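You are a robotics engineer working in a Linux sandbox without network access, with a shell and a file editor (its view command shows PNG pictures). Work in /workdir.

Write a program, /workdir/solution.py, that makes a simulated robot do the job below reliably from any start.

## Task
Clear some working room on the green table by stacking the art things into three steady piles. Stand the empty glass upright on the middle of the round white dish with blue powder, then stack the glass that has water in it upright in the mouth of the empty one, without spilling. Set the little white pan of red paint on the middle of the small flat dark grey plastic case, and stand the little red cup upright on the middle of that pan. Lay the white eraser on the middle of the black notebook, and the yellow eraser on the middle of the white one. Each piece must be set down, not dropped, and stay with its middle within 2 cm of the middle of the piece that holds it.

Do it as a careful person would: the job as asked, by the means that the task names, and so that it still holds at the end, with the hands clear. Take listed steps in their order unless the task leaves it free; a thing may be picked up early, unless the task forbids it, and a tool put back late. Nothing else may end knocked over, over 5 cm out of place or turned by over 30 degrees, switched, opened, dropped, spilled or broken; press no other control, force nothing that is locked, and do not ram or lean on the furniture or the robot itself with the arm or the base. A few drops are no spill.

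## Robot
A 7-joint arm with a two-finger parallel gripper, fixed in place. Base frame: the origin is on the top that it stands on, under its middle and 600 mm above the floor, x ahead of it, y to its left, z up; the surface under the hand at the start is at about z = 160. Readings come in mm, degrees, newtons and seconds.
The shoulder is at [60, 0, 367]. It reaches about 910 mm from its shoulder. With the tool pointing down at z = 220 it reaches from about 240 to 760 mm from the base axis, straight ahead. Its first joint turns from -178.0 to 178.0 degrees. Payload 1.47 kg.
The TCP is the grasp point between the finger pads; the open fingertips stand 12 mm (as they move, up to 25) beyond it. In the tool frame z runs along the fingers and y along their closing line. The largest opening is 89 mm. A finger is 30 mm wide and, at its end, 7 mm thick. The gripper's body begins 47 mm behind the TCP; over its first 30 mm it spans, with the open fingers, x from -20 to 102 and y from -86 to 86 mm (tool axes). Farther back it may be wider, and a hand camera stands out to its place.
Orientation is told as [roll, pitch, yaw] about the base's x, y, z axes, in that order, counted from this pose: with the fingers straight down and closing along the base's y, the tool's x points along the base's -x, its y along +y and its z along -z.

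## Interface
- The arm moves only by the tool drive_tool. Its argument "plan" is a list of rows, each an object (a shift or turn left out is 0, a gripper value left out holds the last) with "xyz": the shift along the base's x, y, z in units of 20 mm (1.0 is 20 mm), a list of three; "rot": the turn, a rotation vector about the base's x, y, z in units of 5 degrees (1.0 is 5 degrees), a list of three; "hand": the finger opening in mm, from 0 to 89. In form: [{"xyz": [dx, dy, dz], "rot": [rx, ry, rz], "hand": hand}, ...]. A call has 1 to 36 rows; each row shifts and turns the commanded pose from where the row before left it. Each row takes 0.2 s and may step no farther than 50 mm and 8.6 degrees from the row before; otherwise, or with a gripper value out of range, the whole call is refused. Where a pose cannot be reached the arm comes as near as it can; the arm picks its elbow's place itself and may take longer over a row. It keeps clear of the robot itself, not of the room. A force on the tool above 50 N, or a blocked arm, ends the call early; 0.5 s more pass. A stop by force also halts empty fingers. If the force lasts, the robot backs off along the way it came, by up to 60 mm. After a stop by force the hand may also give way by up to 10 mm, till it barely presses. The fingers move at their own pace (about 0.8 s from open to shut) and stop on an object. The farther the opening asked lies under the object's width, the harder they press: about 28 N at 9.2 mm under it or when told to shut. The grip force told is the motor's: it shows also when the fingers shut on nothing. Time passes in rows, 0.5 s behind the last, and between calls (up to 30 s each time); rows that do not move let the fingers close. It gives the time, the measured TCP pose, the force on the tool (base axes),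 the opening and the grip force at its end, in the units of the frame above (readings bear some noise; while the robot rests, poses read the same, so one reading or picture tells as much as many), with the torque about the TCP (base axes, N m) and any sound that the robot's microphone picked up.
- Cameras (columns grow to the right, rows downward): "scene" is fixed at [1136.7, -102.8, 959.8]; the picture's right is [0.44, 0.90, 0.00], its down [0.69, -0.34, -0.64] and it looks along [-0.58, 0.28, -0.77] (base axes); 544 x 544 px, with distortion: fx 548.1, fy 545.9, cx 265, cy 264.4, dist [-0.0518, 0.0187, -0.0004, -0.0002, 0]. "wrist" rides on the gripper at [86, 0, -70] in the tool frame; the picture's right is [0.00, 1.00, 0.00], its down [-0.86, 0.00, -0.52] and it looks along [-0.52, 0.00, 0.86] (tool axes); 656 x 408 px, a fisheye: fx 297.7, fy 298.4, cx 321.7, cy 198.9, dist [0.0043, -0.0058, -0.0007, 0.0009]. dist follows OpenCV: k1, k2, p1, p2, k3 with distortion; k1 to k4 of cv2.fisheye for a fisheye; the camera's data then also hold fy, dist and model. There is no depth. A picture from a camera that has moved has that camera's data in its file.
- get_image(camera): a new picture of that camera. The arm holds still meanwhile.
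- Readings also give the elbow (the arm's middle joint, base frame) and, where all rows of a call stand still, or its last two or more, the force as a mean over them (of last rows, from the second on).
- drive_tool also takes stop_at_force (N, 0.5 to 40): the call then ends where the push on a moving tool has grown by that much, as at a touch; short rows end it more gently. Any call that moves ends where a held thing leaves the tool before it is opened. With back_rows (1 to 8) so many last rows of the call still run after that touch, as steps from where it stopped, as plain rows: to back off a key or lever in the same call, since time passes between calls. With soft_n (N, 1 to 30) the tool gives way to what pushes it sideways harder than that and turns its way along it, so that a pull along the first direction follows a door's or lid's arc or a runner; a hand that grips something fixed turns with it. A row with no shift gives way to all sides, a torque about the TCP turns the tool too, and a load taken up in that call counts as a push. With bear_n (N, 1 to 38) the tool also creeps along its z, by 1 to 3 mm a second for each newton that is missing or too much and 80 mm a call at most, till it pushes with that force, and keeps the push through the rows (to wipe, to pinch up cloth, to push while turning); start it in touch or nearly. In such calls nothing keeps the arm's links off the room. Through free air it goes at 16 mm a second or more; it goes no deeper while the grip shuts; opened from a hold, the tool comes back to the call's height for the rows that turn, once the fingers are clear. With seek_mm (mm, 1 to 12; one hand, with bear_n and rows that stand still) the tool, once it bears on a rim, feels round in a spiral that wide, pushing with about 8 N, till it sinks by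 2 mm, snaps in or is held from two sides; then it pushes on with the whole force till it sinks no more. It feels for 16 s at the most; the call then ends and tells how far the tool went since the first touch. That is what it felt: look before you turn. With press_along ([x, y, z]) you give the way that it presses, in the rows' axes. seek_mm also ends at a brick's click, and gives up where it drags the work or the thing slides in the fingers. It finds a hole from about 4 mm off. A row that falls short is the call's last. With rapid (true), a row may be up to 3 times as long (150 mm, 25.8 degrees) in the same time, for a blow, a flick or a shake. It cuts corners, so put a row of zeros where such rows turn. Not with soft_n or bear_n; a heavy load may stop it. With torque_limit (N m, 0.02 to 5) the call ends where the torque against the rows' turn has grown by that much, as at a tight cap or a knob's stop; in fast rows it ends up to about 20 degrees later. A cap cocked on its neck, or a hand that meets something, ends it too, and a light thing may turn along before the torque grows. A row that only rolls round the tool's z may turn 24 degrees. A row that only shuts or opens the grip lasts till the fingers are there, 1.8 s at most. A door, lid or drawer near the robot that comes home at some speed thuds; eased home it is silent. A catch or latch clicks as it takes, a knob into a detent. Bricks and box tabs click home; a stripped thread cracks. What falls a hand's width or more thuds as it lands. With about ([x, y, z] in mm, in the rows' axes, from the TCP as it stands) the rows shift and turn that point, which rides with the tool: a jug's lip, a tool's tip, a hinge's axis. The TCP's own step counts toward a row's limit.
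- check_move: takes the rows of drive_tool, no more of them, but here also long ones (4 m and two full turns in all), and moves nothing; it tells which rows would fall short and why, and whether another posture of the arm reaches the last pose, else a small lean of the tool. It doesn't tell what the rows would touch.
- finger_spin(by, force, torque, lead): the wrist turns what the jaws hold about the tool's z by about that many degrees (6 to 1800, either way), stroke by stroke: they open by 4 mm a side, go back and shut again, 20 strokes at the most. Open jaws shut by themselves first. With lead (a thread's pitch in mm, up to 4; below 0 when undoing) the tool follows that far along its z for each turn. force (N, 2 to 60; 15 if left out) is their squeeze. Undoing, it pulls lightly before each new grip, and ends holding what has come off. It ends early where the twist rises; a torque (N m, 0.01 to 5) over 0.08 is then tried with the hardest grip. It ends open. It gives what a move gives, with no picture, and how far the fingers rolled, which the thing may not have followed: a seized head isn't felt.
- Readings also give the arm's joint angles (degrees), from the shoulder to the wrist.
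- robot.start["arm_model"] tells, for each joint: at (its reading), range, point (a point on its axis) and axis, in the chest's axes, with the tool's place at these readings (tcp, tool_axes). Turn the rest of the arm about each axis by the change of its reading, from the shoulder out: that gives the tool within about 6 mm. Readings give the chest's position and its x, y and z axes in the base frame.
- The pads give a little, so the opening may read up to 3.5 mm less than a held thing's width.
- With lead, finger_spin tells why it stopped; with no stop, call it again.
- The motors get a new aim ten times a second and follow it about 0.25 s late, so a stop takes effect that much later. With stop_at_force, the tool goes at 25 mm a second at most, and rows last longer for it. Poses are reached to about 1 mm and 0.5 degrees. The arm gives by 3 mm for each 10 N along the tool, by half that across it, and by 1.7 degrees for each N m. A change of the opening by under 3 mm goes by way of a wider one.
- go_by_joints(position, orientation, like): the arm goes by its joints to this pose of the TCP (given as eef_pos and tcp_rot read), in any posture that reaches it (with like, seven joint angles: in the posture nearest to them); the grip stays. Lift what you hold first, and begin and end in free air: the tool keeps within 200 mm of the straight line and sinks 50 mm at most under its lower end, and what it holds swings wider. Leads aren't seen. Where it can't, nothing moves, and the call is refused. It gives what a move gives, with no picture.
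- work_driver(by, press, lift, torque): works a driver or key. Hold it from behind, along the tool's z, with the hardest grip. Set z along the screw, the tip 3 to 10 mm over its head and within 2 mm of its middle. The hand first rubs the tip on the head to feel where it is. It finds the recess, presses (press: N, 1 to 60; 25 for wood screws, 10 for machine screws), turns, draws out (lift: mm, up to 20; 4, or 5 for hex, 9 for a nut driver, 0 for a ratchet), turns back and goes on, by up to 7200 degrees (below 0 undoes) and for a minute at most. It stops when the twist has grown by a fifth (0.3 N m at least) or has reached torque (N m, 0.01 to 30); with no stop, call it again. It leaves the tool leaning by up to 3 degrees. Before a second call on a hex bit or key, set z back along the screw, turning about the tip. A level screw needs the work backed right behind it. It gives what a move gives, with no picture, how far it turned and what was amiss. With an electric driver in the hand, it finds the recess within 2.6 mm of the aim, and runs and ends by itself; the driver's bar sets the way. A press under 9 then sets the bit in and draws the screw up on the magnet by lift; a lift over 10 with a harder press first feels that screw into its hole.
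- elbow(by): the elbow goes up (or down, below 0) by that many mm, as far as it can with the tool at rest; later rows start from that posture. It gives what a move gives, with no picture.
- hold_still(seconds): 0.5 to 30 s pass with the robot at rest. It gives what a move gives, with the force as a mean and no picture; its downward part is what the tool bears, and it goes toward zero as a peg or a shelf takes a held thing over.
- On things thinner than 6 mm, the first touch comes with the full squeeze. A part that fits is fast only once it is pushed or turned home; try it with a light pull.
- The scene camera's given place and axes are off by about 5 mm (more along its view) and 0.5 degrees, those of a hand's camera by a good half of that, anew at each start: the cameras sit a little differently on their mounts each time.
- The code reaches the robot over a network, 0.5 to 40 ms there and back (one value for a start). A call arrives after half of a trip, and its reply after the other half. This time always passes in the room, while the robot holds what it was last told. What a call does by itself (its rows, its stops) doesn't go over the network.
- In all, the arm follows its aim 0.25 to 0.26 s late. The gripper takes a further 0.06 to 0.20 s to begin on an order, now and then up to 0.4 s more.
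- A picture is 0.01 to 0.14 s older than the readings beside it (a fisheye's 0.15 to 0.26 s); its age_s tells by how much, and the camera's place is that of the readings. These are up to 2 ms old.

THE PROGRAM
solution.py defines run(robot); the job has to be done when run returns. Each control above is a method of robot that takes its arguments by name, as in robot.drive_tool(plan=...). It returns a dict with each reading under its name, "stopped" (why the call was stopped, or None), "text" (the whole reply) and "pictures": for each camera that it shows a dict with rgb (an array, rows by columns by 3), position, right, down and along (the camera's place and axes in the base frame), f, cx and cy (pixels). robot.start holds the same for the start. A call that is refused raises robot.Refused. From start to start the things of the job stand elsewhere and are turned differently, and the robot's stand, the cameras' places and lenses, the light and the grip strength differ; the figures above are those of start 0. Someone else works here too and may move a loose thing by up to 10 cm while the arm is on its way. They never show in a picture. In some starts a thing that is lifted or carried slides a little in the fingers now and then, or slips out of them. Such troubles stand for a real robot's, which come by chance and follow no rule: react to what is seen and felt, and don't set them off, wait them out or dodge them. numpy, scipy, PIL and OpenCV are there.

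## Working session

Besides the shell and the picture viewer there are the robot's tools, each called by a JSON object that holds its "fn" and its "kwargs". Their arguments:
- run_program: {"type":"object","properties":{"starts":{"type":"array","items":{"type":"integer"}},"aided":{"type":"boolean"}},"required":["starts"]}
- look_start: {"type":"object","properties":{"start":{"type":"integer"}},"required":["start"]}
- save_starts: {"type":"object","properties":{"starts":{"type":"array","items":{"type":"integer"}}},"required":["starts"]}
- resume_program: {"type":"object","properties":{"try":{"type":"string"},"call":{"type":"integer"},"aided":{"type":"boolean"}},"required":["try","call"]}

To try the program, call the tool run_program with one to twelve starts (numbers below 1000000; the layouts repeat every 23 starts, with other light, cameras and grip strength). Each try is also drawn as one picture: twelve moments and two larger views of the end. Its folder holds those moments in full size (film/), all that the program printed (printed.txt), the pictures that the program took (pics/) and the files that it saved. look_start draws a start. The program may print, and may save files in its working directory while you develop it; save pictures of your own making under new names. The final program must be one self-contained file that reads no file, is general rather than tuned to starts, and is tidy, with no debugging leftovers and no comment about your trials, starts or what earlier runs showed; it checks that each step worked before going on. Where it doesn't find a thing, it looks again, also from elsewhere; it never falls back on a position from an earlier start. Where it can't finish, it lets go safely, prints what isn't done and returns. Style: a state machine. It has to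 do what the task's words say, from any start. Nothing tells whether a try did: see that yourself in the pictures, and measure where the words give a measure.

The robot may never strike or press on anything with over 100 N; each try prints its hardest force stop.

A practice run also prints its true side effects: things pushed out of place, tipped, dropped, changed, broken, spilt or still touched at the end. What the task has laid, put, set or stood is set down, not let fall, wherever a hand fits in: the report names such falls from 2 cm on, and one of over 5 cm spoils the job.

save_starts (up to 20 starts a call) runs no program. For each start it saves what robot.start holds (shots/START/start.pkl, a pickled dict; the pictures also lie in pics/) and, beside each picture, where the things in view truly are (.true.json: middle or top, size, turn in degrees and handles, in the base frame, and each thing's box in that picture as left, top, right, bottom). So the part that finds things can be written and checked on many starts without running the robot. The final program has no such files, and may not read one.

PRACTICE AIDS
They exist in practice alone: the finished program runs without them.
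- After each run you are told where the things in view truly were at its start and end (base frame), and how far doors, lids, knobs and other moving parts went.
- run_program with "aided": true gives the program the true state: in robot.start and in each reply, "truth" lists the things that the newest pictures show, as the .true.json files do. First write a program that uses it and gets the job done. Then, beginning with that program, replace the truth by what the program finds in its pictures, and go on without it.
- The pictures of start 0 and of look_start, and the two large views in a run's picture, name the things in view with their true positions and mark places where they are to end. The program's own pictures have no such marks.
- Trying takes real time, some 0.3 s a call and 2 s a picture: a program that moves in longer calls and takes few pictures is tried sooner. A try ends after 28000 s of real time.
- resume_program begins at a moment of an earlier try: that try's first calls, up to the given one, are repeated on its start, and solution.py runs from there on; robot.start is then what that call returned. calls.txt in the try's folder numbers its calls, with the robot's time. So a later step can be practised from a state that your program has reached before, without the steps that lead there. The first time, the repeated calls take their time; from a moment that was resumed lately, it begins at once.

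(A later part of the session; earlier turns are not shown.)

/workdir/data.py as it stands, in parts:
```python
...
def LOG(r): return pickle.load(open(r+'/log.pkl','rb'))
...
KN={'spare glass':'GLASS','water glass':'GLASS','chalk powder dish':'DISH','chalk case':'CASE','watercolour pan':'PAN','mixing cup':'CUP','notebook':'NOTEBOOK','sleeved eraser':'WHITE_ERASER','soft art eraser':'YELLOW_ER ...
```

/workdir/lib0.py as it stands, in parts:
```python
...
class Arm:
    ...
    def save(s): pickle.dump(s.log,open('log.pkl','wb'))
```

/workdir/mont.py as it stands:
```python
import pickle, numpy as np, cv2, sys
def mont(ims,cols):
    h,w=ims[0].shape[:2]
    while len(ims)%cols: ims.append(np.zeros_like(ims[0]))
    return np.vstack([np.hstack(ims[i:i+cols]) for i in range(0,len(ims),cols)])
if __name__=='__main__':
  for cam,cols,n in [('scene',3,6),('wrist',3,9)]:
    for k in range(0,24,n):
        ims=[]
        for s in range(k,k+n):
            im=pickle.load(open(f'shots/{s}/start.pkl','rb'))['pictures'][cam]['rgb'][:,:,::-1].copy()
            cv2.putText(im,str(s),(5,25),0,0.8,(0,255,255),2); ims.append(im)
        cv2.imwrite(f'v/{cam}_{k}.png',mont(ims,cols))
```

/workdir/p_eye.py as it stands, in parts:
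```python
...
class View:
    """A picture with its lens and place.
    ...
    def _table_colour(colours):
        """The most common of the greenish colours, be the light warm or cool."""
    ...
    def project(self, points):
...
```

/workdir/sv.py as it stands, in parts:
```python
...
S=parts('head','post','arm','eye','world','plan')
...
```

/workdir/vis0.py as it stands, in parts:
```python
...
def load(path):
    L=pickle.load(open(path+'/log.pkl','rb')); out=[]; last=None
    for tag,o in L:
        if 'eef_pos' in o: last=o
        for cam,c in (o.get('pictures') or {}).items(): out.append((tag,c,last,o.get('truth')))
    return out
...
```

{"fn": "run_program", "kwargs": {"starts": [164,255,299,289,298,315,226,318], "aided": true}}

```text
start 164: the program ran to its end; ended at 307 s after 127 calls; force stops 0; side effects: none; picture: runs/027_start164/film.png
truly, at the start (base frame, mm): spare glass middle [806.0, 337.0, 206.0], turned 32.0 degrees; chalk powder dish middle [728.0, 202.0, 165.0], turned -115.0 degrees; water glass middle [853.0, 45.0, 206.0], turned -147.0 degrees; watercolour pan middle [421.0, 175.0, 166.0], turned -66.0 degrees; chalk case middle [580.0, 281.0, 165.0], turned 105.0 degrees; mixing cup middle [446.0, 276.0, 170.0], turned 56.0 degrees; sleeved eraser middle [574.0, 159.0, 166.0], turned 180.0 degrees; notebook middle [494.0, 460.0, 167.0], turned -28.0 degrees; soft art eraser middle [421.0, 109.0, 166.0], turned 180.0 degrees; chalk case lid middle [580.0, 281.0, 171.0], turned to -0.0 degrees (shut 0.0, open 140.0)
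truly, at the end (base frame, mm): spare glass middle [729.0, 204.0, 215.0], turned 4.0 degrees; chalk powder dish middle [728.0, 202.0, 165.0], turned -115.0 degrees; water glass middle [729.0, 204.0, 288.0], turned -129.0 degrees; watercolour pan middle [580.0, 278.0, 178.0], turned -75.0 degrees; chalk case middle [580.0, 281.0, 165.0], turned 105.0 degrees; mixing cup middle [579.0, 279.0, 193.0], turned 104.0 degrees; sleeved eraser middle [496.0, 460.0, 179.0], turned 63.0 degrees; notebook middle [494.0, 460.0, 167.0], turned -28.0 degrees; soft art eraser middle [500.0, 461.0, 191.0], turned -134.0 degrees; electric pencil sharpener plug middle [450.0, 45.0, 175.0], turned 180.0 degrees; electric pencil sharpener cord middle [545.0, 84.0, 168.0]; light box power button middle [445.0, -45.0, 182.0], slid to -0.0 (shut 0.0, open 2.0); chalk case lid middle [580.0, 281.0, 171.0], turned to -0.0 degrees (shut 0.0, open 140.0); electric pencil sharpener middle [700.0, 55.0, 216.0], turned 180.0 degrees; shavings drawer middle [700.0, 77.0, 186.0], turned 180.0 degrees
truly, parts that move: chalk case lid turns from 0 (shut) to 140 (open) degrees: -0 at the start, -0 to -0 on the way, -0 at the end; light box power button slides from 0 (shut) to 2 (open) mm: -0 at the start, -0 to -0 on the way, -0 at the end
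All three piles stand.
pics 32 real 729 cpu 84

start 255: the program ran to its end; ended at 288 s after 125 calls; force stops 0; side effects: none; picture: runs/027_start255/film.png
truly, at the start (base frame, mm): spare glass middle [778.0, -297.0, 206.0], turned 148.0 degrees; chalk powder dish middle [688.0, -392.0, 165.0], turned -97.0 degrees; water glass middle [839.0, -426.0, 206.0], turned 146.0 degrees; watercolour pan middle [443.0, -175.0, 166.0], turned -179.0 degrees; chalk case middle [485.0, -269.0, 165.0], turned 40.0 degrees; mixing cup middle [573.0, -219.0, 170.0], turned 135.0 degrees; sleeved eraser middle [549.0, -291.0, 166.0], turned 135.0 degrees; notebook middle [677.0, -6.0, 167.0], turned 119.0 degrees; soft art eraser middle [533.0, -95.0, 166.0], turned 135.0 degrees; chalk case lid middle [485.0, -269.0, 171.0], turned to -0.0 degrees (shut 0.0, open 140.0); electric pencil sharpener plug middle [350.0, -286.0, 175.0], turned 135.0 degrees; electric pencil sharpener cord middle [445.0, -326.0, 168.0]; light box power button middle [283.0, -346.0, 182.0], slid to -0.0 (shut 0.0, open 2.0); electric pencil sharpener middle [534.0, -456.0, 216.0], turned 135.0 degrees; shavings drawer middle [550.0, -440.0, 186.0], turned 135.0 degrees
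truly, at the end (base frame, mm): spare glass middle [689.0, -391.0, 215.0], turned 123.0 degrees; chalk powder dish middle [688.0, -392.0, 165.0], turned -97.0 degrees; water glass middle [689.0, -391.0, 288.0], turned 153.0 degrees; watercolour pan middle [485.0, -268.0, 178.0], turned -138.0 degrees; chalk case middle [485.0, -269.0, 165.0], turned 40.0 degrees; mixing cup middle [488.0, -264.0, 193.0], turned -132.0 degrees; sleeved eraser middle [676.0, -2.0, 179.0], turned -151.0 degrees; notebook middle [677.0, -6.0, 167.0], turned 119.0 degrees; soft art eraser middle [677.0, -2.0, 191.0], turned -150.0 degrees; electric pencil sharpener plug middle [350.0, -286.0, 175.0], turned 135.0 degrees; electric pencil sharpener cord middle [445.0, -326.0, 168.0]; light box power button middle [283.0, -346.0, 182.0], slid to -0.0 (shut 0.0, open 2.0); electric pencil sharpener middle [534.0, -456.0, 216.0], turned 135.0 degrees; shavings drawer middle [550.0, -440.0, 186.0], turned 135.0 degrees
truly, parts that move: chalk case lid turns from 0 (shut) to 140 (open) degrees: -0 at the start, -0 to -0 on the way, -0 at the end; light box power button slides from 0 (shut) to 2 (open) mm: -0 at the start, -0 to -0 on the way, -0 at the end
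All three piles stand.
pics 32 real 673 cpu 75

start 299: the program ran to its end; ended at 97 s after 27 calls; force stops 0; side effects: none; picture: runs/027_start299/film.png
truly, at the start (base frame, mm): spare glass middle [699.0, 276.0, 206.0], turned -2.0 degrees; chalk powder dish middle [855.0, 246.0, 165.0], turned -170.0 degrees; water glass middle [916.0, 50.0, 206.0], turned -99.0 degrees; watercolour pan middle [409.0, 100.0, 166.0], turned -66.0 degrees; chalk case middle [588.0, 264.0, 165.0], turned -91.0 degrees; mixing cup middle [440.0, 224.0, 170.0], turned -125.0 degrees; sleeved eraser middle [706.0, 200.0, 166.0], turned 180.0 degrees; notebook middle [475.0, 430.0, 167.0], turned 3.0 degrees; soft art eraser middle [453.0, 281.0, 166.0], turned 180.0 degrees
truly, at the end (base frame, mm): spare glass middle [699.0, 276.0, 206.0], turned -2.0 degrees; chalk powder dish middle [855.0, 246.0, 165.0], turned -170.0 degrees; water glass middle [916.0, 50.0, 206.0], turned -99.0 degrees; watercolour pan middle [409.0, 100.0, 166.0], turned -66.0 degrees; chalk case middle [588.0, 264.0, 165.0], turned -91.0 degrees; mixing cup middle [440.0, 224.0, 170.0], turned -125.0 degrees; sleeved eraser middle [706.0, 200.0, 166.0], turned 180.0 degrees; notebook middle [475.0, 430.0, 167.0], turned 3.0 degrees; soft art eraser middle [453.0, 281.0, 166.0], turned 180.0 degrees; electric pencil sharpener plug middle [450.0, -5.0, 175.0], turned 180.0 degrees; electric pencil sharpener cord middle [545.0, 34.0, 168.0]; chalk case lid middle [588.0, 264.0, 171.0], turned to -0.0 degrees (shut 0.0, open 140.0); light box power button middle [445.0, -95.0, 182.0], slid to -0.0 (shut 0.0, open 2.0); electric pencil sharpener middle [700.0, 5.0,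 216.0], turned 180.0 degrees; shavings drawer middle [700.0, 27.0, 186.0], turned 180.0 degrees
truly, parts that move: chalk case lid turns from 0 (shut) to 140 (open) degrees: -0 at the start, -0 to -0 on the way, -0 at the end; light box power button slides from 0 (shut) to 2 (open) mm: -0 at the start, -0 to -0 on the way, -0 at the end
Not done: the empty glass is not on the dish.
Not done: the glass of water is not on the empty glass.
Not done: the paint pan is not on the grey case.
Not done: the red cup is not on the paint pan.
Not done: the white eraser is not on the notebook.
Not done: the yellow eraser is not on the white eraser.
pics 12 real 307 cpu 77

start 289: the program ran to its end; ended at 307 s after 127 calls; force stops 0; side effects: none; picture: runs/027_start289/film.png
truly, at the start (base frame, mm): spare glass middle [695.0, 353.0, 206.0], turned 16.0 degrees; chalk powder dish middle [839.0, 232.0, 165.0], turned -68.0 degrees; water glass middle [936.0, -85.0, 206.0], turned 135.0 degrees; watercolour pan middle [399.0, 122.0, 166.0], turned -86.0 degrees; chalk case middle [543.0, 317.0, 165.0], turned -40.0 degrees; mixing cup middle [727.0, 253.0, 170.0], turned -178.0 degrees; sleeved eraser middle [624.0, 176.0, 166.0], turned 180.0 degrees; notebook middle [517.0, 488.0, 167.0], turned -87.0 degrees; soft art eraser middle [430.0, 228.0, 166.0], turned 180.0 degrees; light box power button middle [445.0, -45.0, 182.0], slid to -0.0 (shut 0.0, open 2.0); electric pencil sharpener plug middle [450.0, 45.0, 175.0], turned 180.0 degrees; electric pencil sharpener cord middle [545.0, 84.0, 168.0]; spray bottle trigger middle [142.0, -196.0, 225.0], turned to -0.0 degrees (shut 0.0, open 20.0); light box middle [610.0, -185.0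, 171.0], turned 180.0 degrees; electric pencil sharpener middle [700.0, 55.0, 216.0], turned 180.0 degrees
truly, at the end (base frame, mm): spare glass middle [839.0, 232.0, 215.0], turned 3.0 degrees; chalk powder dish middle [839.0, 232.0, 165.0], turned -68.0 degrees; water glass middle [839.0, 232.0, 288.0], turned 158.0 degrees; watercolour pan middle [542.0, 318.0, 178.0], turned 141.0 degrees; chalk case middle [543.0, 317.0, 165.0], turned -40.0 degrees; mixing cup middle [545.0, 318.0, 193.0], turned 140.0 degrees; sleeved eraser middle [518.0, 486.0, 179.0], turned -177.0 degrees; notebook middle [517.0, 488.0, 167.0], turned -87.0 degrees; soft art eraser middle [518.0, 487.0, 191.0], turned -177.0 degrees; electric pencil sharpener plug middle [450.0, 45.0, 175.0], turned 180.0 degrees; electric pencil sharpener cord middle [545.0, 84.0, 168.0]; light box power button middle [445.0, -45.0, 182.0], slid to -0.0 (shut 0.0, open 2.0); chalk case lid middle [543.0, 317.0, 171.0], turned to -0.0 degrees (shut 0.0, open 140.0); electric pencil sharpener middle [700.0, 55.0, 216.0], turned 180.0 degrees; shavings drawer middle [700.0, 77.0, 186.0], turned 180.0 degrees
truly, parts that move: light box power button slides from 0 (shut) to 2 (open) mm: -0 at the start, -0 to -0 on the way, -0 at the end; spray bottle trigger turns from 0 (shut) to 20 (open) degrees: -0 at the start, -0 to -0 on the way, -0 at the end; chalk case lid turns from 0 (shut) to 140 (open) degrees: -0 at the start, -0 to -0 on the way, -0 at the end
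All three piles stand.
pics 32 real 723 cpu 77

start 298: the program ran to its end; ended at 303 s after 127 calls; force stops 0; side effects: none; picture: runs/027_start298/film.png
truly, at the start (base frame, mm): spare glass middle [753.0, 292.0, 206.0], turned -21.0 degrees; chalk powder dish middle [881.0, 187.0, 165.0], turned 11.0 degrees; water glass middle [846.0, 23.0, 206.0], turned 153.0 degrees; watercolour pan middle [489.0, 241.0, 166.0], turned 178.0 degrees; chalk case middle [566.0, 252.0, 165.0], turned 107.0 degrees; mixing cup middle [397.0, 174.0, 170.0], turned 139.0 degrees; sleeved eraser middle [638.0, 192.0, 166.0], turned 180.0 degrees; notebook middle [519.0, 460.0, 167.0], turned 9.0 degrees; soft art eraser middle [530.0, 109.0, 166.0], turned 180.0 degrees; electric pencil sharpener plug middle [450.0, -5.0, 175.0], turned 180.0 degrees; light box power button middle [445.0, -95.0, 182.0], slid to -0.0 (shut 0.0, open 2.0); electric pencil sharpener cord middle [545.0, 34.0, 168.0]
truly, at the end (base frame, mm): spare glass middle [883.0, 185.0, 215.0], turned -32.0 degrees; chalk powder dish middle [881.0, 187.0, 165.0], turned 11.0 degrees; water glass middle [883.0, 184.0, 288.0], turned 149.0 degrees; watercolour pan middle [566.0, 251.0, 178.0], turned -72.0 degrees; chalk case middle [566.0, 252.0, 165.0], turned 107.0 degrees; mixing cup middle [567.0, 250.0, 193.0], turned -68.0 degrees; sleeved eraser middle [521.0, 462.0, 179.0], turned -81.0 degrees; notebook middle [519.0, 460.0, 167.0], turned 9.0 degrees; soft art eraser middle [522.0, 462.0, 191.0], turned 99.0 degrees; electric pencil sharpener plug middle [450.0, -5.0, 175.0], turned 180.0 degrees; electric pencil sharpener cord middle [545.0, 34.0, 168.0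]; chalk case lid middle [566.0, 252.0, 171.0], turned to -0.0 degrees (shut 0.0, open 140.0); light box power button middle [445.0, -95.0, 182.0], slid to -0.0 (shut 0.0, open 2.0); electric pencil sharpener middle [700.0, 5.0, 216.0], turned 180.0 degrees; shavings drawer middle [700.0, 27.0, 186.0], turned 180.0 degrees
truly, parts that move: light box power button slides from 0 (shut) to 2 (open) mm: -0 at the start, -0 to -0 on the way, -0 at the end; chalk case lid turns from 0 (shut) to 140 (open) degrees: -0 at the start, -0 to -0 on the way, -0 at the end
All three piles stand.
pics 32 real 683 cpu 77

start 315: the program ran to its end; ended at 297 s after 128 calls; force stops 0; side effects: none; picture: runs/027_start315/film.png
truly, at the start (base frame, mm): spare glass middle [861.0, 337.0, 206.0], turned -128.0 degrees; chalk powder dish middle [714.0, 255.0, 165.0], turned 2.0 degrees; water glass middle [909.0, 202.0, 206.0], turned -89.0 degrees; watercolour pan middle [444.0, 174.0, 166.0], turned 140.0 degrees; chalk case middle [603.0, 268.0, 165.0], turned 51.0 degrees; mixing cup middle [519.0, 225.0, 170.0], turned 19.0 degrees; sleeved eraser middle [564.0, 151.0, 166.0], turned 180.0 degrees; notebook middle [515.0, 429.0, 167.0], turned -4.0 degrees; soft art eraser middle [471.0, 292.0, 166.0], turned 180.0 degrees; chalk case lid middle [603.0, 268.0, 171.0], turned to -0.0 degrees (shut 0.0, open 140.0)
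truly, at the end (base frame, mm): spare glass middle [714.0, 255.0, 215.0], turned -129.0 degrees; chalk powder dish middle [714.0, 255.0, 165.0], turned 2.0 degrees; water glass middle [714.0, 254.0, 288.0], turned -81.0 degrees; watercolour pan middle [603.0, 269.0, 178.0], turned -132.0 degrees; chalk case middle [603.0, 268.0, 165.0], turned 51.0 degrees; mixing cup middle [604.0, 270.0, 193.0], turned 49.0 degrees; sleeved eraser middle [518.0, 429.0, 179.0], turned 85.0 degrees; notebook middle [515.0, 429.0, 167.0], turned -4.0 degrees; soft art eraser middle [516.0, 428.0, 191.0], turned 84.0 degrees; electric pencil sharpener plug middle [450.0, 45.0, 175.0], turned 180.0 degrees; electric pencil sharpener cord middle [545.0, 84.0, 168.0]; chalk case lid middle [603.0, 268.0, 171.0], turned to -0.0 degrees (shut 0.0, open 140.0); light box power button middle [445.0, -45.0, 182.0], slid to -0.0 (shut 0.0, open 2.0); electric pencil sharpener middle [700.0, 55.0, 216.0], turned 180.0 degrees; shavings drawer middle [700.0, 77.0, 186.0], turned 180.0 degrees
truly, parts that move: chalk case lid turns from 0 (shut) to 140 (open) degrees: -0 at the start, -0 to -0 on the way, -0 at the end; light box power button slides from 0 (shut) to 2 (open) mm: -0 at the start, -0 to -0 on the way, -0 at the end
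All three piles stand.
pics 32 real 736 cpu 74

start 226: the program ran to its end; ended at 304 s after 129 calls; force stops 0; side effects: none; picture: runs/027_start226/film.png
truly, at the start (base frame, mm): spare glass middle [713.0, 346.0, 206.0], turned -24.0 degrees; chalk powder dish middle [811.0, 214.0, 165.0], turned 73.0 degrees; water glass middle [906.0, 49.0, 206.0], turned -82.0 degrees; watercolour pan middle [417.0, 133.0, 166.0], turned -161.0 degrees; chalk case middle [579.0, 276.0, 165.0], turned -136.0 degrees; mixing cup middle [508.0, 287.0, 170.0], turned 66.0 degrees; sleeved eraser middle [619.0, 149.0, 166.0], turned 180.0 degrees; notebook middle [472.0, 452.0, 167.0], turned -92.0 degrees; soft art eraser middle [597.0, 338.0, 166.0], turned 180.0 degrees
truly, at the end (base frame, mm): spare glass middle [811.0, 214.0, 215.0], turned -36.0 degrees; chalk powder dish middle [811.0, 214.0, 165.0], turned 73.0 degrees; water glass middle [812.0, 214.0, 288.0], turned -69.0 degrees; watercolour pan middle [579.0, 276.0, 178.0], turned 45.0 degrees; chalk case middle [579.0, 276.0, 165.0], turned -136.0 degrees; mixing cup middle [579.0, 275.0, 193.0], turned 45.0 degrees; sleeved eraser middle [473.0, 451.0, 179.0], turned 177.0 degrees; notebook middle [472.0, 452.0, 167.0], turned -92.0 degrees; soft art eraser middle [474.0, 448.0, 191.0], turned 177.0 degrees; electric pencil sharpener plug middle [450.0, 45.0, 175.0], turned 180.0 degrees; electric pencil sharpener cord middle [545.0, 84.0, 168.0]; chalk case lid middle [579.0, 276.0, 171.0], turned to -0.0 degrees (shut 0.0, open 140.0); light box power button middle [445.0, -45.0, 182.0], slid to -0.0 (shut 0.0, open 2.0); electric pencil sharpener middle [700.0, 55.0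, 216.0], turned 180.0 degrees; shavings drawer middle [700.0, 77.0, 186.0], turned 180.0 degrees
truly, parts that move: chalk case lid turns from 0 (shut) to 140 (open) degrees: -0 at the start, -0 to -0 on the way, -0 at the end; light box power button slides from 0 (shut) to 2 (open) mm: -0 at the start, -0 to -0 on the way, -0 at the end
All three piles stand.
pics 32 real 730 cpu 77

start 318: the program ran to its end; ended at 303 s after 127 calls; force stops 0; side effects: none; picture: runs/027_start318/film.png
truly, at the start (base frame, mm): spare glass middle [713.0, 346.0, 206.0], turned -24.0 degrees; chalk powder dish middle [811.0, 214.0, 165.0], turned 73.0 degrees; water glass middle [906.0, 49.0, 206.0], turned -82.0 degrees; watercolour pan middle [417.0, 133.0, 166.0], turned -161.0 degrees; chalk case middle [579.0, 276.0, 165.0], turned -136.0 degrees; mixing cup middle [508.0, 287.0, 170.0], turned 66.0 degrees; sleeved eraser middle [619.0, 149.0, 166.0], turned 180.0 degrees; notebook middle [472.0, 452.0, 167.0], turned -92.0 degrees; soft art eraser middle [597.0, 338.0, 166.0], turned 180.0 degrees; electric pencil sharpener plug middle [450.0, 45.0, 175.0], turned 180.0 degrees; light box power button middle [445.0, -45.0, 182.0], slid to -0.0 (shut 0.0, open 2.0); electric pencil sharpener cord middle [545.0, 84.0, 168.0]
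truly, at the end (base frame, mm): spare glass middle [812.0, 214.0, 215.0], turned -36.0 degrees; chalk powder dish middle [811.0, 214.0, 165.0], turned 73.0 degrees; water glass middle [812.0, 214.0, 289.0], turned -70.0 degrees; watercolour pan middle [579.0, 276.0, 178.0], turned 45.0 degrees; chalk case middle [579.0, 276.0, 165.0], turned -136.0 degrees; mixing cup middle [579.0, 275.0, 193.0], turned 44.0 degrees; sleeved eraser middle [473.0, 451.0, 179.0], turned 178.0 degrees; notebook middle [472.0, 452.0, 167.0], turned -92.0 degrees; soft art eraser middle [474.0, 451.0, 191.0], turned 177.0 degrees; electric pencil sharpener plug middle [450.0, 45.0, 175.0], turned 180.0 degrees; electric pencil sharpener cord middle [545.0, 84.0, 168.0]; chalk case lid middle [579.0, 276.0, 171.0], turned to -0.0 degrees (shut 0.0, open 140.0); light box power button middle [445.0, -45.0, 182.0], slid to -0.0 (shut 0.0, open 2.0); electric pencil sharpener middle [700.0, 55.0, 216.0], turned 180.0 degrees; shavings drawer middle [700.0, 77.0, 186.0], turned 180.0 degrees; wad of shavings middle [716.0, 82.0, 174.0], turned 180.0 degrees
truly, parts that move: light box power button slides from 0 (shut) to 2 (open) mm: -0 at the start, -0 to -0 on the way, -0 at the end; chalk case lid turns from 0 (shut) to 140 (open) degrees: -0 at the start, -0 to -0 on the way, -0 at the end
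All three piles stand.
pics 32 real 692 cpu 76
```

```bash
cd /workdir && cat runs/027_start299/trace.txt | cut -c1-330 | tail -40; ls runs/027_start299 runs/027_start299/pics | head -50; cat sv.py; cat data.py | head -60
```

```text
SURVEY 
  #1 go_by 3.1 [462.6, 119.0, 470.0] F [0.2, -1.1, 0.4] op 88.8 j [16.0, -28.0, 0.0, 128.0, 0.0, 59.0, 0.0]   
  #2 drive 3.9 [462.5, 119.4, 470.1] F [0.0, 0.0, 0.9] op 88.8 j [16.0, -28.0, 0.0, 128.0, 0.0, 59.0, -0.0]   
  #3 drive 6.1 [389.0, 260.6, 469.5] F [-0.7, 0.1, 0.1] op 88.8 j [28.0, -29.0, 8.0, 128.0, 6.0, 59.0, -5.0]   
  #4 picture 0
  #5 drive 8.4 [462.0, 119.1, 470.0] F [0.2, 0.2, 0.0] op 88.8 j [16.0, -28.0, 0.0, 128.0, 0.0, 59.0, -0.0]   
  #6 picture 1
  #7 drive 10.7 [478.3, -41.8, 469.2] F [-0.3, 0.9, 0.7] op 88.8 j [4.0, -29.0, -7.0, 128.0, -5.0, 59.0, 4.0]   
  #8 picture 2
  #9 drive 13.8 [749.9, -42.1, 470.1] F [-0.4, -0.9, -0.1] op 88.8 j [3.0, 20.0, -9.0, 80.0, 4.0, 49.0, -2.0]   
  #10 picture 3
  #11 drive 16.5 [720.1, 197.3, 469.8] F [-0.6, 0.4, 0.4] op 88.8 j [16.0, 19.0, 0.0, 81.0, -1.0, 48.0, 1.0]   
  #12 picture 4
  #13 drive 19.2 [616.5, 411.2, 470.6] F [-0.3, -0.6, 0.1] op 88.8 j [29.0, 20.0, 9.0, 80.0, -4.0, 50.0, 2.0]   
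  #14 picture 5
  #15 drive 51.1 [723.6, 329.5, 469.5] F [0.4, 0.7, 1.0] op 88.8 j [22.0, 26.0, 5.0, 77.0, -3.0, 38.0, 2.0]   
  #16 picture 6
  #17 drive 54.2 [797.5, 56.9, 470.0] F [0.0, 0.1, -0.1] op 88.8 j [6.0, 25.0, -2.0, 78.0, 2.0, 37.0, -1.0]   
  #18 picture 7
  #19 drive 56.8 [614.9, 63.7, 470.2] F [-0.6, 0.4, 0.2] op 88.8 j [8.0, -6.0, -1.0, 110.0, -0.0, 47.0, 0.0]   
  #20 picture 8
  #21 drive 59.6 [552.4, 267.3, 469.4] F [-0.2, -0.8, 0.2] op 88.8 j [18.0, -5.0, 10.0, 110.0, 1.0, 47.0, -1.0]   
  #22 picture 9
  #23 drive 62.4 [388.6, 428.5, 468.4] F [0.9, 0.3, 0.9] op 88.8 j [30.0, -10.0, 21.0, 114.0, 5.0, 47.0, -3.0]   
  #24 picture 10
  #25 drive 65.6 [379.3, 144.0, 470.0] F [-0.5, -0.2, 0.2] op 88.8 j [21.0, -43.0, 2.0, 137.0, 2.0, 64.0, -2.0]   
  #26 picture 11
  mount [2.3, -2.3, -1.4] mid 16.5 160.0 [('dish', False), ('grey case', False), ('notebook', False), ('empty glass', [0.1, -1.2]), ('glass of water', [0.1, -1.7]), ('paint pan', [0.6, -0.2]), ('red cup', [-0.4, -0.7]), ('white eraser', False), ('yellow eraser', [1.1, -0.2])]
NEXT_STEP 
INSPECT 
NEXT_STEP 
INSPECT 
NEXT_STEP 
INSPECT 
NEXT_STEP 
PARK 
  #27 drive 97.1 [462.7, 119.3, 470.3] F [0.5, 0.6, 0.1] op 88.8 j [16.0, -28.0, 0.0, 128.0, 0.0, 59.0, -0.0]   
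runs/027_start299:
calls.txt
film
film.png
log.pkl
pics
printed.txt
solution.py
trace.txt

runs/027_start299/pics:
000_scene.json
000_scene.png
000_wrist.json
000_wrist.png
005_wrist.json
005_wrist.png
007_wrist.json
007_wrist.png
009_wrist.json
009_wrist.png
012_wrist.json
012_wrist.png
014_wrist.json
014_wrist.png
017_wrist.json
017_wrist.png
020_wrist.json
020_wrist.png
022_wrist.json
022_wrist.png
025_wrist.json
025_wrist.png
027_wrist.json
027_wrist.png
030_wrist.json
030_wrist.png
032_wrist.json
032_wrist.png
from data import *
import sys
S=parts('head','post','arm','eye','world','plan')
def mount(run):
    import re
    return np.array(eval(re.search(r'mount (\[.*?\])',open(f'runs/{run}/trace.txt').read()).group(1)))
KIND={'empty glass':S.GLASS,'glass of water':S.GLASS,'paint pan':S.PAN,'red cup':S.CUP,'white eraser':S.WHITE_ERASER,'yellow eraser':S.YELLOW_ERASER}
def view(run,e):
    st,pic,rd,tr,nm,g=e
    v=S.View(pic,rd['opening'],mount(run))
    if g and KIND[nm] is not S.GLASS:
        A=S.Arm.__new__(S.Arm); A.reading=rd
        v.hide(S.Grip(S.Thing('c',KIND[nm]),None,39,55,*g).load_points(A.pose[None])[0])
    return v
def draw(run,e,k=1):
    v=view(run,e); im=e[1]['rgb'][:,:,::-1].copy()
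    cs,_=cv2.findContours(v.usable,cv2.RETR_LIST,cv2.CHAIN_APPROX_NONE)
    im=cv2.resize(im,None,fx=k,fy=k,interpolation=cv2.INTER_CUBIC)
    cv2.polylines(im,[(c*k).astype(np.int32) for c in cs],True,(0,255,255),1)
    return im
if __name__=='__main__':
    run=sys.argv[1]; L=LOG('runs/'+run); ims=[]
    for i in map(int,sys.argv[2:]):
        im=draw(run,L[i]); cv2.putText(im,f'{i} {L[i][0]}',(5,15),0,0.5,(0,255,255),1); ims.append(im)
    cv2.imwrite('v/a.png',mont(ims,min(2,len(ims))))
from dev import *
import glob
RUNS=['runs/009_start47']+sorted(glob.glob('runs/010_start*'))
def LOG(r): return pickle.load(open(r+'/log.pkl','rb'))
def parts(*names):
    g={'__name__':'sol'}
    import types,sys
    m=types.ModuleType('sol'); sys.modules['sol']=m
    exec(compile(''.join(open(f'/workdir/p_{n}.py').read() for n in names),'sol','exec'),m.__dict__); return m
KN={'spare glass':'GLASS','water glass':'GLASS','chalk powder dish':'DISH','chalk case':'CASE','watercolour pan':'PAN','mixing cup':'CUP','notebook':'NOTEBOOK','sleeved eraser':'WHITE_ERASER','soft art eraser':'YELLOW_ERASER'}
```

```bash
cd /workdir && python sv.py 027_start299 0 1 4 5 && cat > t_299.py <<'E'
from sv import *
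for run in ['027_start299','027_start164','027_start226']:
    L=LOG('runs/'+run)
    for e in L[:6]:
        pic=e[1]
        red, green, blue = np.log(pic["rgb"].astype(np.float32) + 4).transpose(2, 0, 1)
        colours = np.dstack([green, red - green, blue - green])
        print(run, np.round(S.View._table_colour(colours),3), round(float(np.exp(S.View._table_colour(colours)[0]))))
E
python t_299.py
```

```text
027_start299 [ 4.7 -0.  -0.2] 110
027_start299 [ 4.9 -0.2  0. ] 129
027_start299 [ 4.8 -0.2  0. ] 118
027_start299 [ 5.  -0.2  0. ] 154
027_start299 [ 4.8 -0.  -0.2] 116
027_start299 [ 4.6 -0.  -0.2] 98
027_start164 [ 4.6 -0.  -0.2] 98
027_start164 [ 4.4 -0.  -0.2] 83
027_start164 [ 4.5 -0.  -0.2] 88
027_start164 [ 4.6 -0.  -0.2] 97
027_start164 [ 4.5 -0.  -0.2] 91
027_start164 [ 4.6 -0.  -0.2] 103
027_start226 [ 4.7 -0.1 -0. ] 114
027_start226 [ 4.7 -0.1 -0. ] 110
027_start226 [ 4.6 -0.1 -0. ] 105
027_start226 [ 4.7 -0.1 -0. ] 113
027_start226 [ 4.7 -0.1 -0. ] 112
027_start226 [ 4.8 -0.1 -0. ] 122
```

View /workdir/v/a.png

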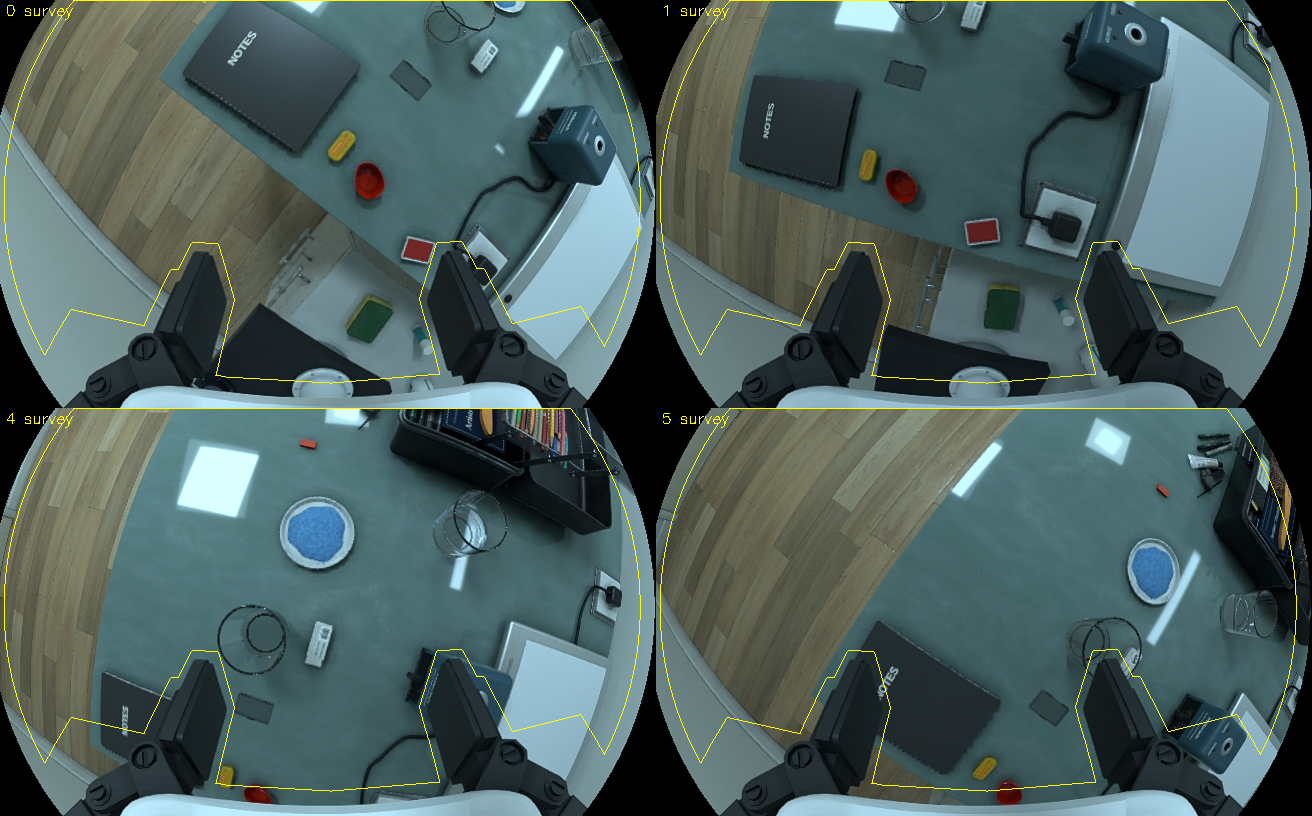

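```bash
cd /workdir && cat dev.py | head -60; ls shots | wc -l; ls shots/299 shots/299/pics; python - <<'E'
import json
print(open('/workdir/shots/299/pics/000_wrist.true.json').read()[:600])
E
ls t_*.py | tail -30; ls runs | wc -l
```

```text
import numpy as np, cv2, pickle, time
from scipy.spatial.transform import Rotation as Rot
R0=np.diag([-1.,1,-1])
def rpy2R(rpy): return Rot.from_euler('xyz',rpy,degrees=True).as_matrix()@R0
def R2rpy(R): return Rot.from_matrix(R@R0).as_euler('xyz',degrees=True)
def Rz(a): return Rot.from_euler('z',a,degrees=True).as_matrix()
def Ry(a): return Rot.from_euler('y',a,degrees=True).as_matrix()
def Rx(a): return Rot.from_euler('x',a,degrees=True).as_matrix()
class Arm:
    def __init__(s,robot):
        s.r=robot; s.last=robot.start; s.log=[]
    def pose(s): return np.array(s.last['eef_pos']),rpy2R(s.last['tcp_rot'])
    def note(s,tag,o):
        s.last=o
        print(tag,[o.get(k) for k in ['time','eef_pos','tcp_rot','force','opening','grip_force','joint angles']],(o['stopped'] or '')[:60])
        s.log.append((tag,o))
        return o
    def rows(s,p,R=None,hand=None,step=40,rstep=7,n=None):
        p0,Ra=s.pose()
        if R is None: R=Ra
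        d=np.array(p,float)-p0; rv=Rot.from_matrix(R@Ra.T).as_rotvec(degrees=True)
        n=n or int(max(1,np.ceil(np.linalg.norm(d)/step),np.ceil(np.linalg.norm(rv)/rstep)))
        rows=[{'xyz':(d/n/20).tolist(),'rot':(rv/n/5).tolist()} for i in range(n)]
        if hand is not None: rows[0]['hand']=hand
        return rows
    def move(s,p,R=None,hand=None,step=40,rstep=7,tag='move',**kw):
        rows=s.rows(p,R,hand,step,rstep)
        for i in range(0,len(rows),36):
            o=s.note(tag,s.r.drive_tool(plan=rows[i:i+36],**kw))
            if o['stopped']: break
        return o
    def hand(s,w,tag='hand'):
        return s.note(tag,s.r.drive_tool(plan=[{'hand':w}]))
    def pic(s,cam,tag):
        o=s.r.get_image(camera=cam); s.log.append((tag,o)); return o
    def save(s): pickle.dump(s.log,open('log.pkl','wb'))
class Kin:
    def __init__(s,m,chest=(0,0,367)):
        s.at=np.array(m['at']); s.lo,s.hi=np.array(m['range']).T
        s.pt=np.array(m['point'])+chest; s.ax=np.array(m['axis']); s.ax/=np.linalg.norm(s.ax,axis=1)[:,None]
        s.tcp=np.array(m['tcp'])+chest; s.R=np.array(m['tool_axes']).T
        u,_,v=np.linalg.svd(s.R); s.R=u@v
    def fk(s,q):
        R=np.eye(3); t=np.zeros(3); P=[];A=[]
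        Rs=Rot.from_rotvec(s.ax*np.radians(np.asarray(q)-s.at)[:,None]).as_matrix()
        for i in range(7):
            P.append(R@s.pt[i]+t); A.append(R@s.ax[i])
            t=t+R@(s.pt[i]-Rs[i]@s.pt[i]); R=R@Rs[i]
        return R@s.tcp+t,R@s.R,np.array(P),np.array(A)
    def ik(s,p,R,q0,w3=0.3):
        q=np.array(q0,float)
        for it in range(100):
            t,Rt,P,A=s.fk(q)
            e=np.r_[p-t,300*Rot.from_matrix(R@Rt.T).as_rotvec(),-w3*300*np.radians(q[2])]
            J=np.vstack([np.cross(A,t-P).T,300*A.T,w3*300*np.eye(7)[2:3]])
            d=np.linalg.solve(J.T@J+100*np.eye(7),J.T@e); d*=min(1,0.3/max(abs(d).max(),1e-9))
            q=np.clip(q+np.degrees(d),s.lo,s.hi)
            if abs(d).max()<1e-4: break
        return q,np.linalg.norm(e[:6])
def project(c,P):
160
shots/299:
pics
start.pkl

shots/299/pics:
000_scene.json
000_scene.png
000_scene.true.json
000_wrist.json
000_wrist.png
000_wrist.true.json
{"time_s": 0.0, "things": [{"name": "spare glass", "centre": [699.0, 276.0, 206.0], "size": [80.0, 78.0, 92.0], "yaw": -2.0, "tilt": 0, "foot_top_z": [160.0, 252.0], "box": [227, 295, 272, 349]}, {"name": "chalk powder dish", "centre": [855.0, 246.0, 165.0], "size": [100.0, 100.0, 9.0], "yaw": -170.0, "tilt": 0, "foot_top_z": [160.0, 169.0], "box": [235, 335, 273, 353]}, {"name": "water glass", "centre": [916.0, 50.0, 206.0], "size": [80.0, 78.0, 92.0], "yaw": -99.0, "tilt": 0, "foot_top_z": [160.0, 252.0]}, {"name": "watercolour pan", "centre": [409.0, 100.0, 166.0], "size": [44.0, 32.0, 11.0
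t_299.py
79
```

```bash
cd /workdir && cat > t_ref.py <<'E'
from sv import *
import json,os
np.set_printoptions(precision=3,suppress=True,linewidth=170)
def raw(pic):
    red, green, blue = np.log(pic["rgb"].astype(np.float32) + 4).transpose(2, 0, 1)
    return np.dstack([green, red - green, blue - green])
def table_true(pic,things):
    v=S.View(pic); c=raw(pic)
    xy=np.array([t['centre'][:2] for t in things if t['name'] in KN])
    rng=np.random.default_rng(0)
    w=rng.dirichlet(np.ones(len(xy))*0.5,3000); P=w@xy
    keep=np.ones(len(P),bool)
    for t in things:
        if t['name'] in KN: keep&=np.linalg.norm(P-t['centre'][:2],axis=1)>np.hypot(*t['size'][:2])/2+12
    P=np.c_[P[keep],np.full(keep.sum(),160.)]
    px=v.project(P).round().astype(int)
    ok=(px[:,0]>=0)&(px[:,1]>=0)&(px[:,0]<c.shape[1])&(px[:,1]<c.shape[0]); px=px[ok]
    px=px[v.usable[px[:,1],px[:,0]]>0]
    if len(px)<30: return None
    return np.median(cv2.blur(c,(5,5))[px[:,1],px[:,0]],0)
def refs(pic):
    c=cv2.blur(raw(pic),(5,5))
    return np.median(c[396:406,250:400].reshape(-1,3),0)
if __name__=='__main__':
    R=[]
    for d in sorted(glob.glob('shots/*'),key=lambda s:int(s.split('/')[1])):
        st=pickle.load(open(d+'/start.pkl','rb')); pic=st['pictures']['wrist']
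        things=json.load(open(d+'/pics/000_scene.true.json'))['things']
        t=table_true(pic,things); ts=table_true(st['pictures']['scene'],things)
        if t is None: print(d,'none'); continue
        R.append(np.r_[int(d.split('/')[1]),t,refs(pic),ts])
    R=np.array(R); np.save('v/ref.npy',R)
    print('table',R[:,1:4].mean(0),R[:,1:4].std(0),R[:,1:4].min(0),R[:,1:4].max(0))
    print('white',R[:,4:7].mean(0),R[:,4:7].std(0),R[:,4:7].min(0),R[:,4:7].max(0))
    D=R[:,1:4]-R[:,4:7]; print('diff',D.mean(0),D.std(0),D.min(0),D.max(0))
    print('scene',R[:,7:].mean(0),R[:,7:].std(0),R[:,7:].min(0),R[:,7:].max(0))
    D=R[:,1:4]-R[:,7:]; print('wrist-scene',D.mean(0),D.std(0),D.min(0),D.max(0))
    for s in (164,299,255,207,266): print(R[R[:,0]==s])
E
OMP_NUM_THREADS=1 python t_ref.py
```

```text
table [ 4.788 -0.097 -0.093] [0.135 0.039 0.037] [ 4.458 -0.351 -0.177] [ 5.552 -0.     0.025]
white [ 4.761  0.02  -0.083] [0.338 0.054 0.035] [ 3.648 -0.198 -0.188] [5.406 0.146 0.024]
diff [ 0.027 -0.117 -0.011] [0.341 0.036 0.017] [-0.496 -0.231 -0.035] [ 1.25  -0.044  0.1  ]
scene [ 4.689 -0.098 -0.098] [0.106 0.034 0.035] [ 4.464 -0.229 -0.174] [ 5.106 -0.024  0.008]
wrist-scene [0.099 0.002 0.004] [0.146 0.045 0.032] [-0.217 -0.269 -0.084] [0.987 0.135 0.177]
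[[164.      4.637  -0.016  -0.177   5.031   0.038  -0.152   4.646  -0.076  -0.139]]
[[299.      4.749  -0.351   0.025   4.723  -0.198   0.024   4.628  -0.082  -0.152]]
[[255.      4.718  -0.01   -0.136   4.765   0.117  -0.113   4.836  -0.068  -0.124]]
[[207.      4.666  -0.024  -0.14    4.68    0.125  -0.129   4.64   -0.063  -0.141]]
[[266.      4.858  -0.126  -0.009   4.895   0.015  -0.004   4.464  -0.105  -0.05 ]]
```

```bash
cd /workdir && cat > t_ref2.py <<'E'
from t_ref import *
import sys
R=[];names=[]
runs=[r for r in sorted(glob.glob('runs/0*')) if os.path.exists(r+'/log.pkl')]
for k,run in enumerate(runs):
    try: L=LOG(run)
    except Exception as e: continue
    things={}
    try:
        for e in L:
            for t in (e[3] or []): things.setdefault(t['name'],t)
    except Exception as ex: print(run,'skip'); continue
    if sum(n in KN for n in things)<7: continue
    for i,e in enumerate(L):
        pic=e[1]
        if not isinstance(pic,dict) or pic.get('model')!='fisheye': continue
        for t in (e[3] or []): things[t['name']]=t
        t=table_true(pic,list(things.values()))
        if t is None: continue
        c=raw(pic)
        R.append(np.r_[k,i,t,refs(pic),S.View._table_colour(c),np.degrees(np.arcsin(pic['along'][2]))])
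R=np.array(R); np.save('v/ref2.npy',R); pickle.dump(runs,open('v/runs.pkl','wb'))
print(len(R))
print('table',R[:,2:5].mean(0),R[:,2:5].std(0),R[:,2:5].min(0),R[:,2:5].max(0))
print('white',R[:,5:8].mean(0),R[:,5:8].std(0),R[:,5:8].min(0),R[:,5:8].max(0))
D=R[:,2:5]-R[:,5:8]; print('diff',D.mean(0),D.std(0)); print(np.percentile(D,[0,0.5,2,50,98,99.5,100],axis=0))
E=R[:,8:11]-R[:,2:5]; bad=np.hypot(E[:,1],E[:,2])>0.03
print(bad.sum())
for r in R[bad][:40]: print(runs[int(r[0])],r[1:])
E
OMP_NUM_THREADS=1 python t_ref2.py
```

```text
runs/003_start0 skip
runs/004_start8 skip
runs/005_start10 skip
runs/006_start0 skip
runs/007_start0 skip
1809
table [ 4.64  -0.106 -0.08 ] [0.182 0.053 0.035] [ 3.052 -0.37  -0.215] [5.458 1.194 0.033]
white [ 4.981  0.004 -0.047] [0.367 0.051 0.043] [ 3.361 -0.336 -0.425] [5.556 0.344 0.08 ]
diff [-0.341 -0.11  -0.033] [0.396 0.049 0.028]
[[-1.59  -0.341 -0.127]
 [-1.437 -0.181 -0.095]
 [-1.    -0.162 -0.076]
 [-0.375 -0.118 -0.037]
 [ 0.548 -0.002  0.023]
 [ 0.896  0.027  0.04 ]
 [ 1.224  1.157  0.256]]
126
runs/010_start54 [ 15.      4.81   -0.087  -0.101   5.189   0.019  -0.063   4.811  -0.122  -0.1   -58.638]
runs/010_start66 [ 15.      4.654  -0.041  -0.132   4.179  -0.069  -0.147   4.694  -0.09   -0.128 -83.773]
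runs/011_start0 [ 62.      3.794   0.051  -0.123   4.796   0.067  -0.144   4.846  -0.096  -0.127 -73.842]
runs/011_start0 [ 63.      4.628  -0.059  -0.125   4.714   0.067  -0.146   4.761  -0.098  -0.128 -73.904]
runs/012_start70 [ 18.      4.078  -0.059  -0.063   4.974   0.013  -0.013   4.275  -0.107  -0.069 -88.854]
runs/012_start70 [ 21.      3.544   0.003  -0.058   5.06    0.014  -0.013   4.376  -0.107  -0.068 -88.597]
runs/012_start70 [ 34.      3.754   0.014  -0.028   5.26    0.01   -0.004   4.533  -0.115  -0.064 -86.467]
runs/013_start71 [ 98.      3.936   0.019  -0.013   5.365   0.024   0.006   4.823  -0.118  -0.036 -73.863]
runs/013_start73 [ 31.      4.651  -0.101  -0.08    4.393   0.031  -0.112   4.637  -0.135  -0.084 -58.893]
runs/013_start73 [ 33.      3.843  -0.028  -0.043   5.155  -0.022  -0.029   4.693  -0.149  -0.081 -86.376]
runs/013_start74 [  9.      4.636  -0.055  -0.095   5.483  -0.015  -0.03    4.739  -0.138  -0.097 -71.12 ]
runs/013_start74 [ 13.      5.249  -0.03   -0.048   5.484  -0.014  -0.034   4.721  -0.141  -0.097 -70.979]
runs/013_start74 [ 14.      5.289  -0.02   -0.043   5.422  -0.016  -0.035   4.656  -0.141  -0.098 -70.962]
runs/013_start74 [ 15.      5.359  -0.021  -0.044   5.496  -0.016  -0.035   4.733  -0.14   -0.097 -70.944]
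runs/013_start74 [ 16.      5.288  -0.02   -0.043   5.424  -0.016  -0.035   4.659  -0.141  -0.098 -71.032]
runs/013_start74 [ 17.      5.266  -0.024  -0.045   5.412  -0.016  -0.034   4.646  -0.142  -0.098 -71.032]
runs/013_start74 [ 18.      5.262  -0.023  -0.044   5.407  -0.016  -0.035   4.639  -0.142  -0.098 -71.138]
runs/013_start74 [ 19.      5.31   -0.021  -0.045   5.457  -0.015  -0.035   4.693  -0.141  -0.097 -71.316]
runs/013_start74 [ 20.      4.951  -0.073  -0.072   5.421  -0.014  -0.035   4.647  -0.143  -0.098 -70.769]
runs/013_start74 [ 22.      4.882  -0.11   -0.087   5.066  -0.026  -0.053   4.737  -0.137  -0.102 -58.749]
runs/013_start74 [ 24.      4.915  -0.109  -0.084   5.086  -0.027  -0.052   4.757  -0.137  -0.101 -58.782]
runs/013_start74 [ 39.      4.003  -0.018  -0.061   5.525  -0.014  -0.02    4.789  -0.144  -0.099 -86.286]
runs/013_start75 [ 29.      3.975  -0.015  -0.043   5.225   0.023  -0.012   4.651  -0.103  -0.065 -86.199]
runs/013_start76 [ 32.      3.758   0.015  -0.084   5.155   0.006  -0.032   4.765  -0.131  -0.078 -86.113]
runs/013_start77 [ 26.      4.604  -0.077  -0.01    4.406  -0.014  -0.016   4.488  -0.123  -0.026 -58.937]
runs/013_start77 [ 29.      4.039  -0.004   0.016   5.16   -0.008   0.019   4.764  -0.129  -0.021 -86.113]
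runs/013_start78 [  9.      4.461  -0.085  -0.084   5.005  -0.025  -0.019   4.611  -0.13   -0.077 -71.156]
runs/013_start78 [ 30.      4.729  -0.091  -0.073   4.424   0.049  -0.113   4.581  -0.125  -0.079 -58.804]
runs/013_start78 [ 31.      4.75   -0.091  -0.074   4.484   0.054  -0.123   4.605  -0.124  -0.078 -58.948]
runs/013_start79 [ 13.      4.622  -0.018  -0.109   5.418   0.042  -0.036   4.709  -0.073  -0.105 -71.209]
runs/013_start79 [ 14.      4.748  -0.02   -0.111   5.543   0.013  -0.036   4.841  -0.072  -0.104 -71.156]
runs/013_start79 [ 15.      4.649  -0.016  -0.112   5.451   0.041  -0.036   4.745  -0.073  -0.105 -71.138]
runs/013_start79 [ 24.      4.43    0.063  -0.107   5.006   0.08   -0.078   4.64   -0.07   -0.107 -58.837]
runs/013_start79 [ 27.      4.705  -0.029  -0.103   5.011   0.066  -0.072   4.668  -0.062  -0.106 -58.782]
runs/013_start79 [ 28.      4.609  -0.027  -0.105   5.052   0.072  -0.077   4.689  -0.068  -0.106 -58.793]
runs/013_start80 [ 12.      4.626  -0.057  -0.12    4.627  -0.044  -0.126   4.854  -0.089  -0.127 -70.909]
runs/016_start81 [  2.      4.838  -0.063  -0.071   4.987   0.019  -0.052   4.606  -0.097  -0.101 -81.115]
runs/016_start81 [  9.      4.464  -0.055  -0.101   5.284   0.016  -0.035   4.687  -0.098  -0.098 -66.32 ]
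runs/016_start81 [ 47.      4.232   0.043  -0.116   4.637   0.059  -0.12    4.8    -0.09   -0.1   -58.926]
runs/016_start81 [ 51.      4.056   0.007  -0.071   5.184   0.018  -0.051   4.799  -0.101  -0.097 -88.854]
```

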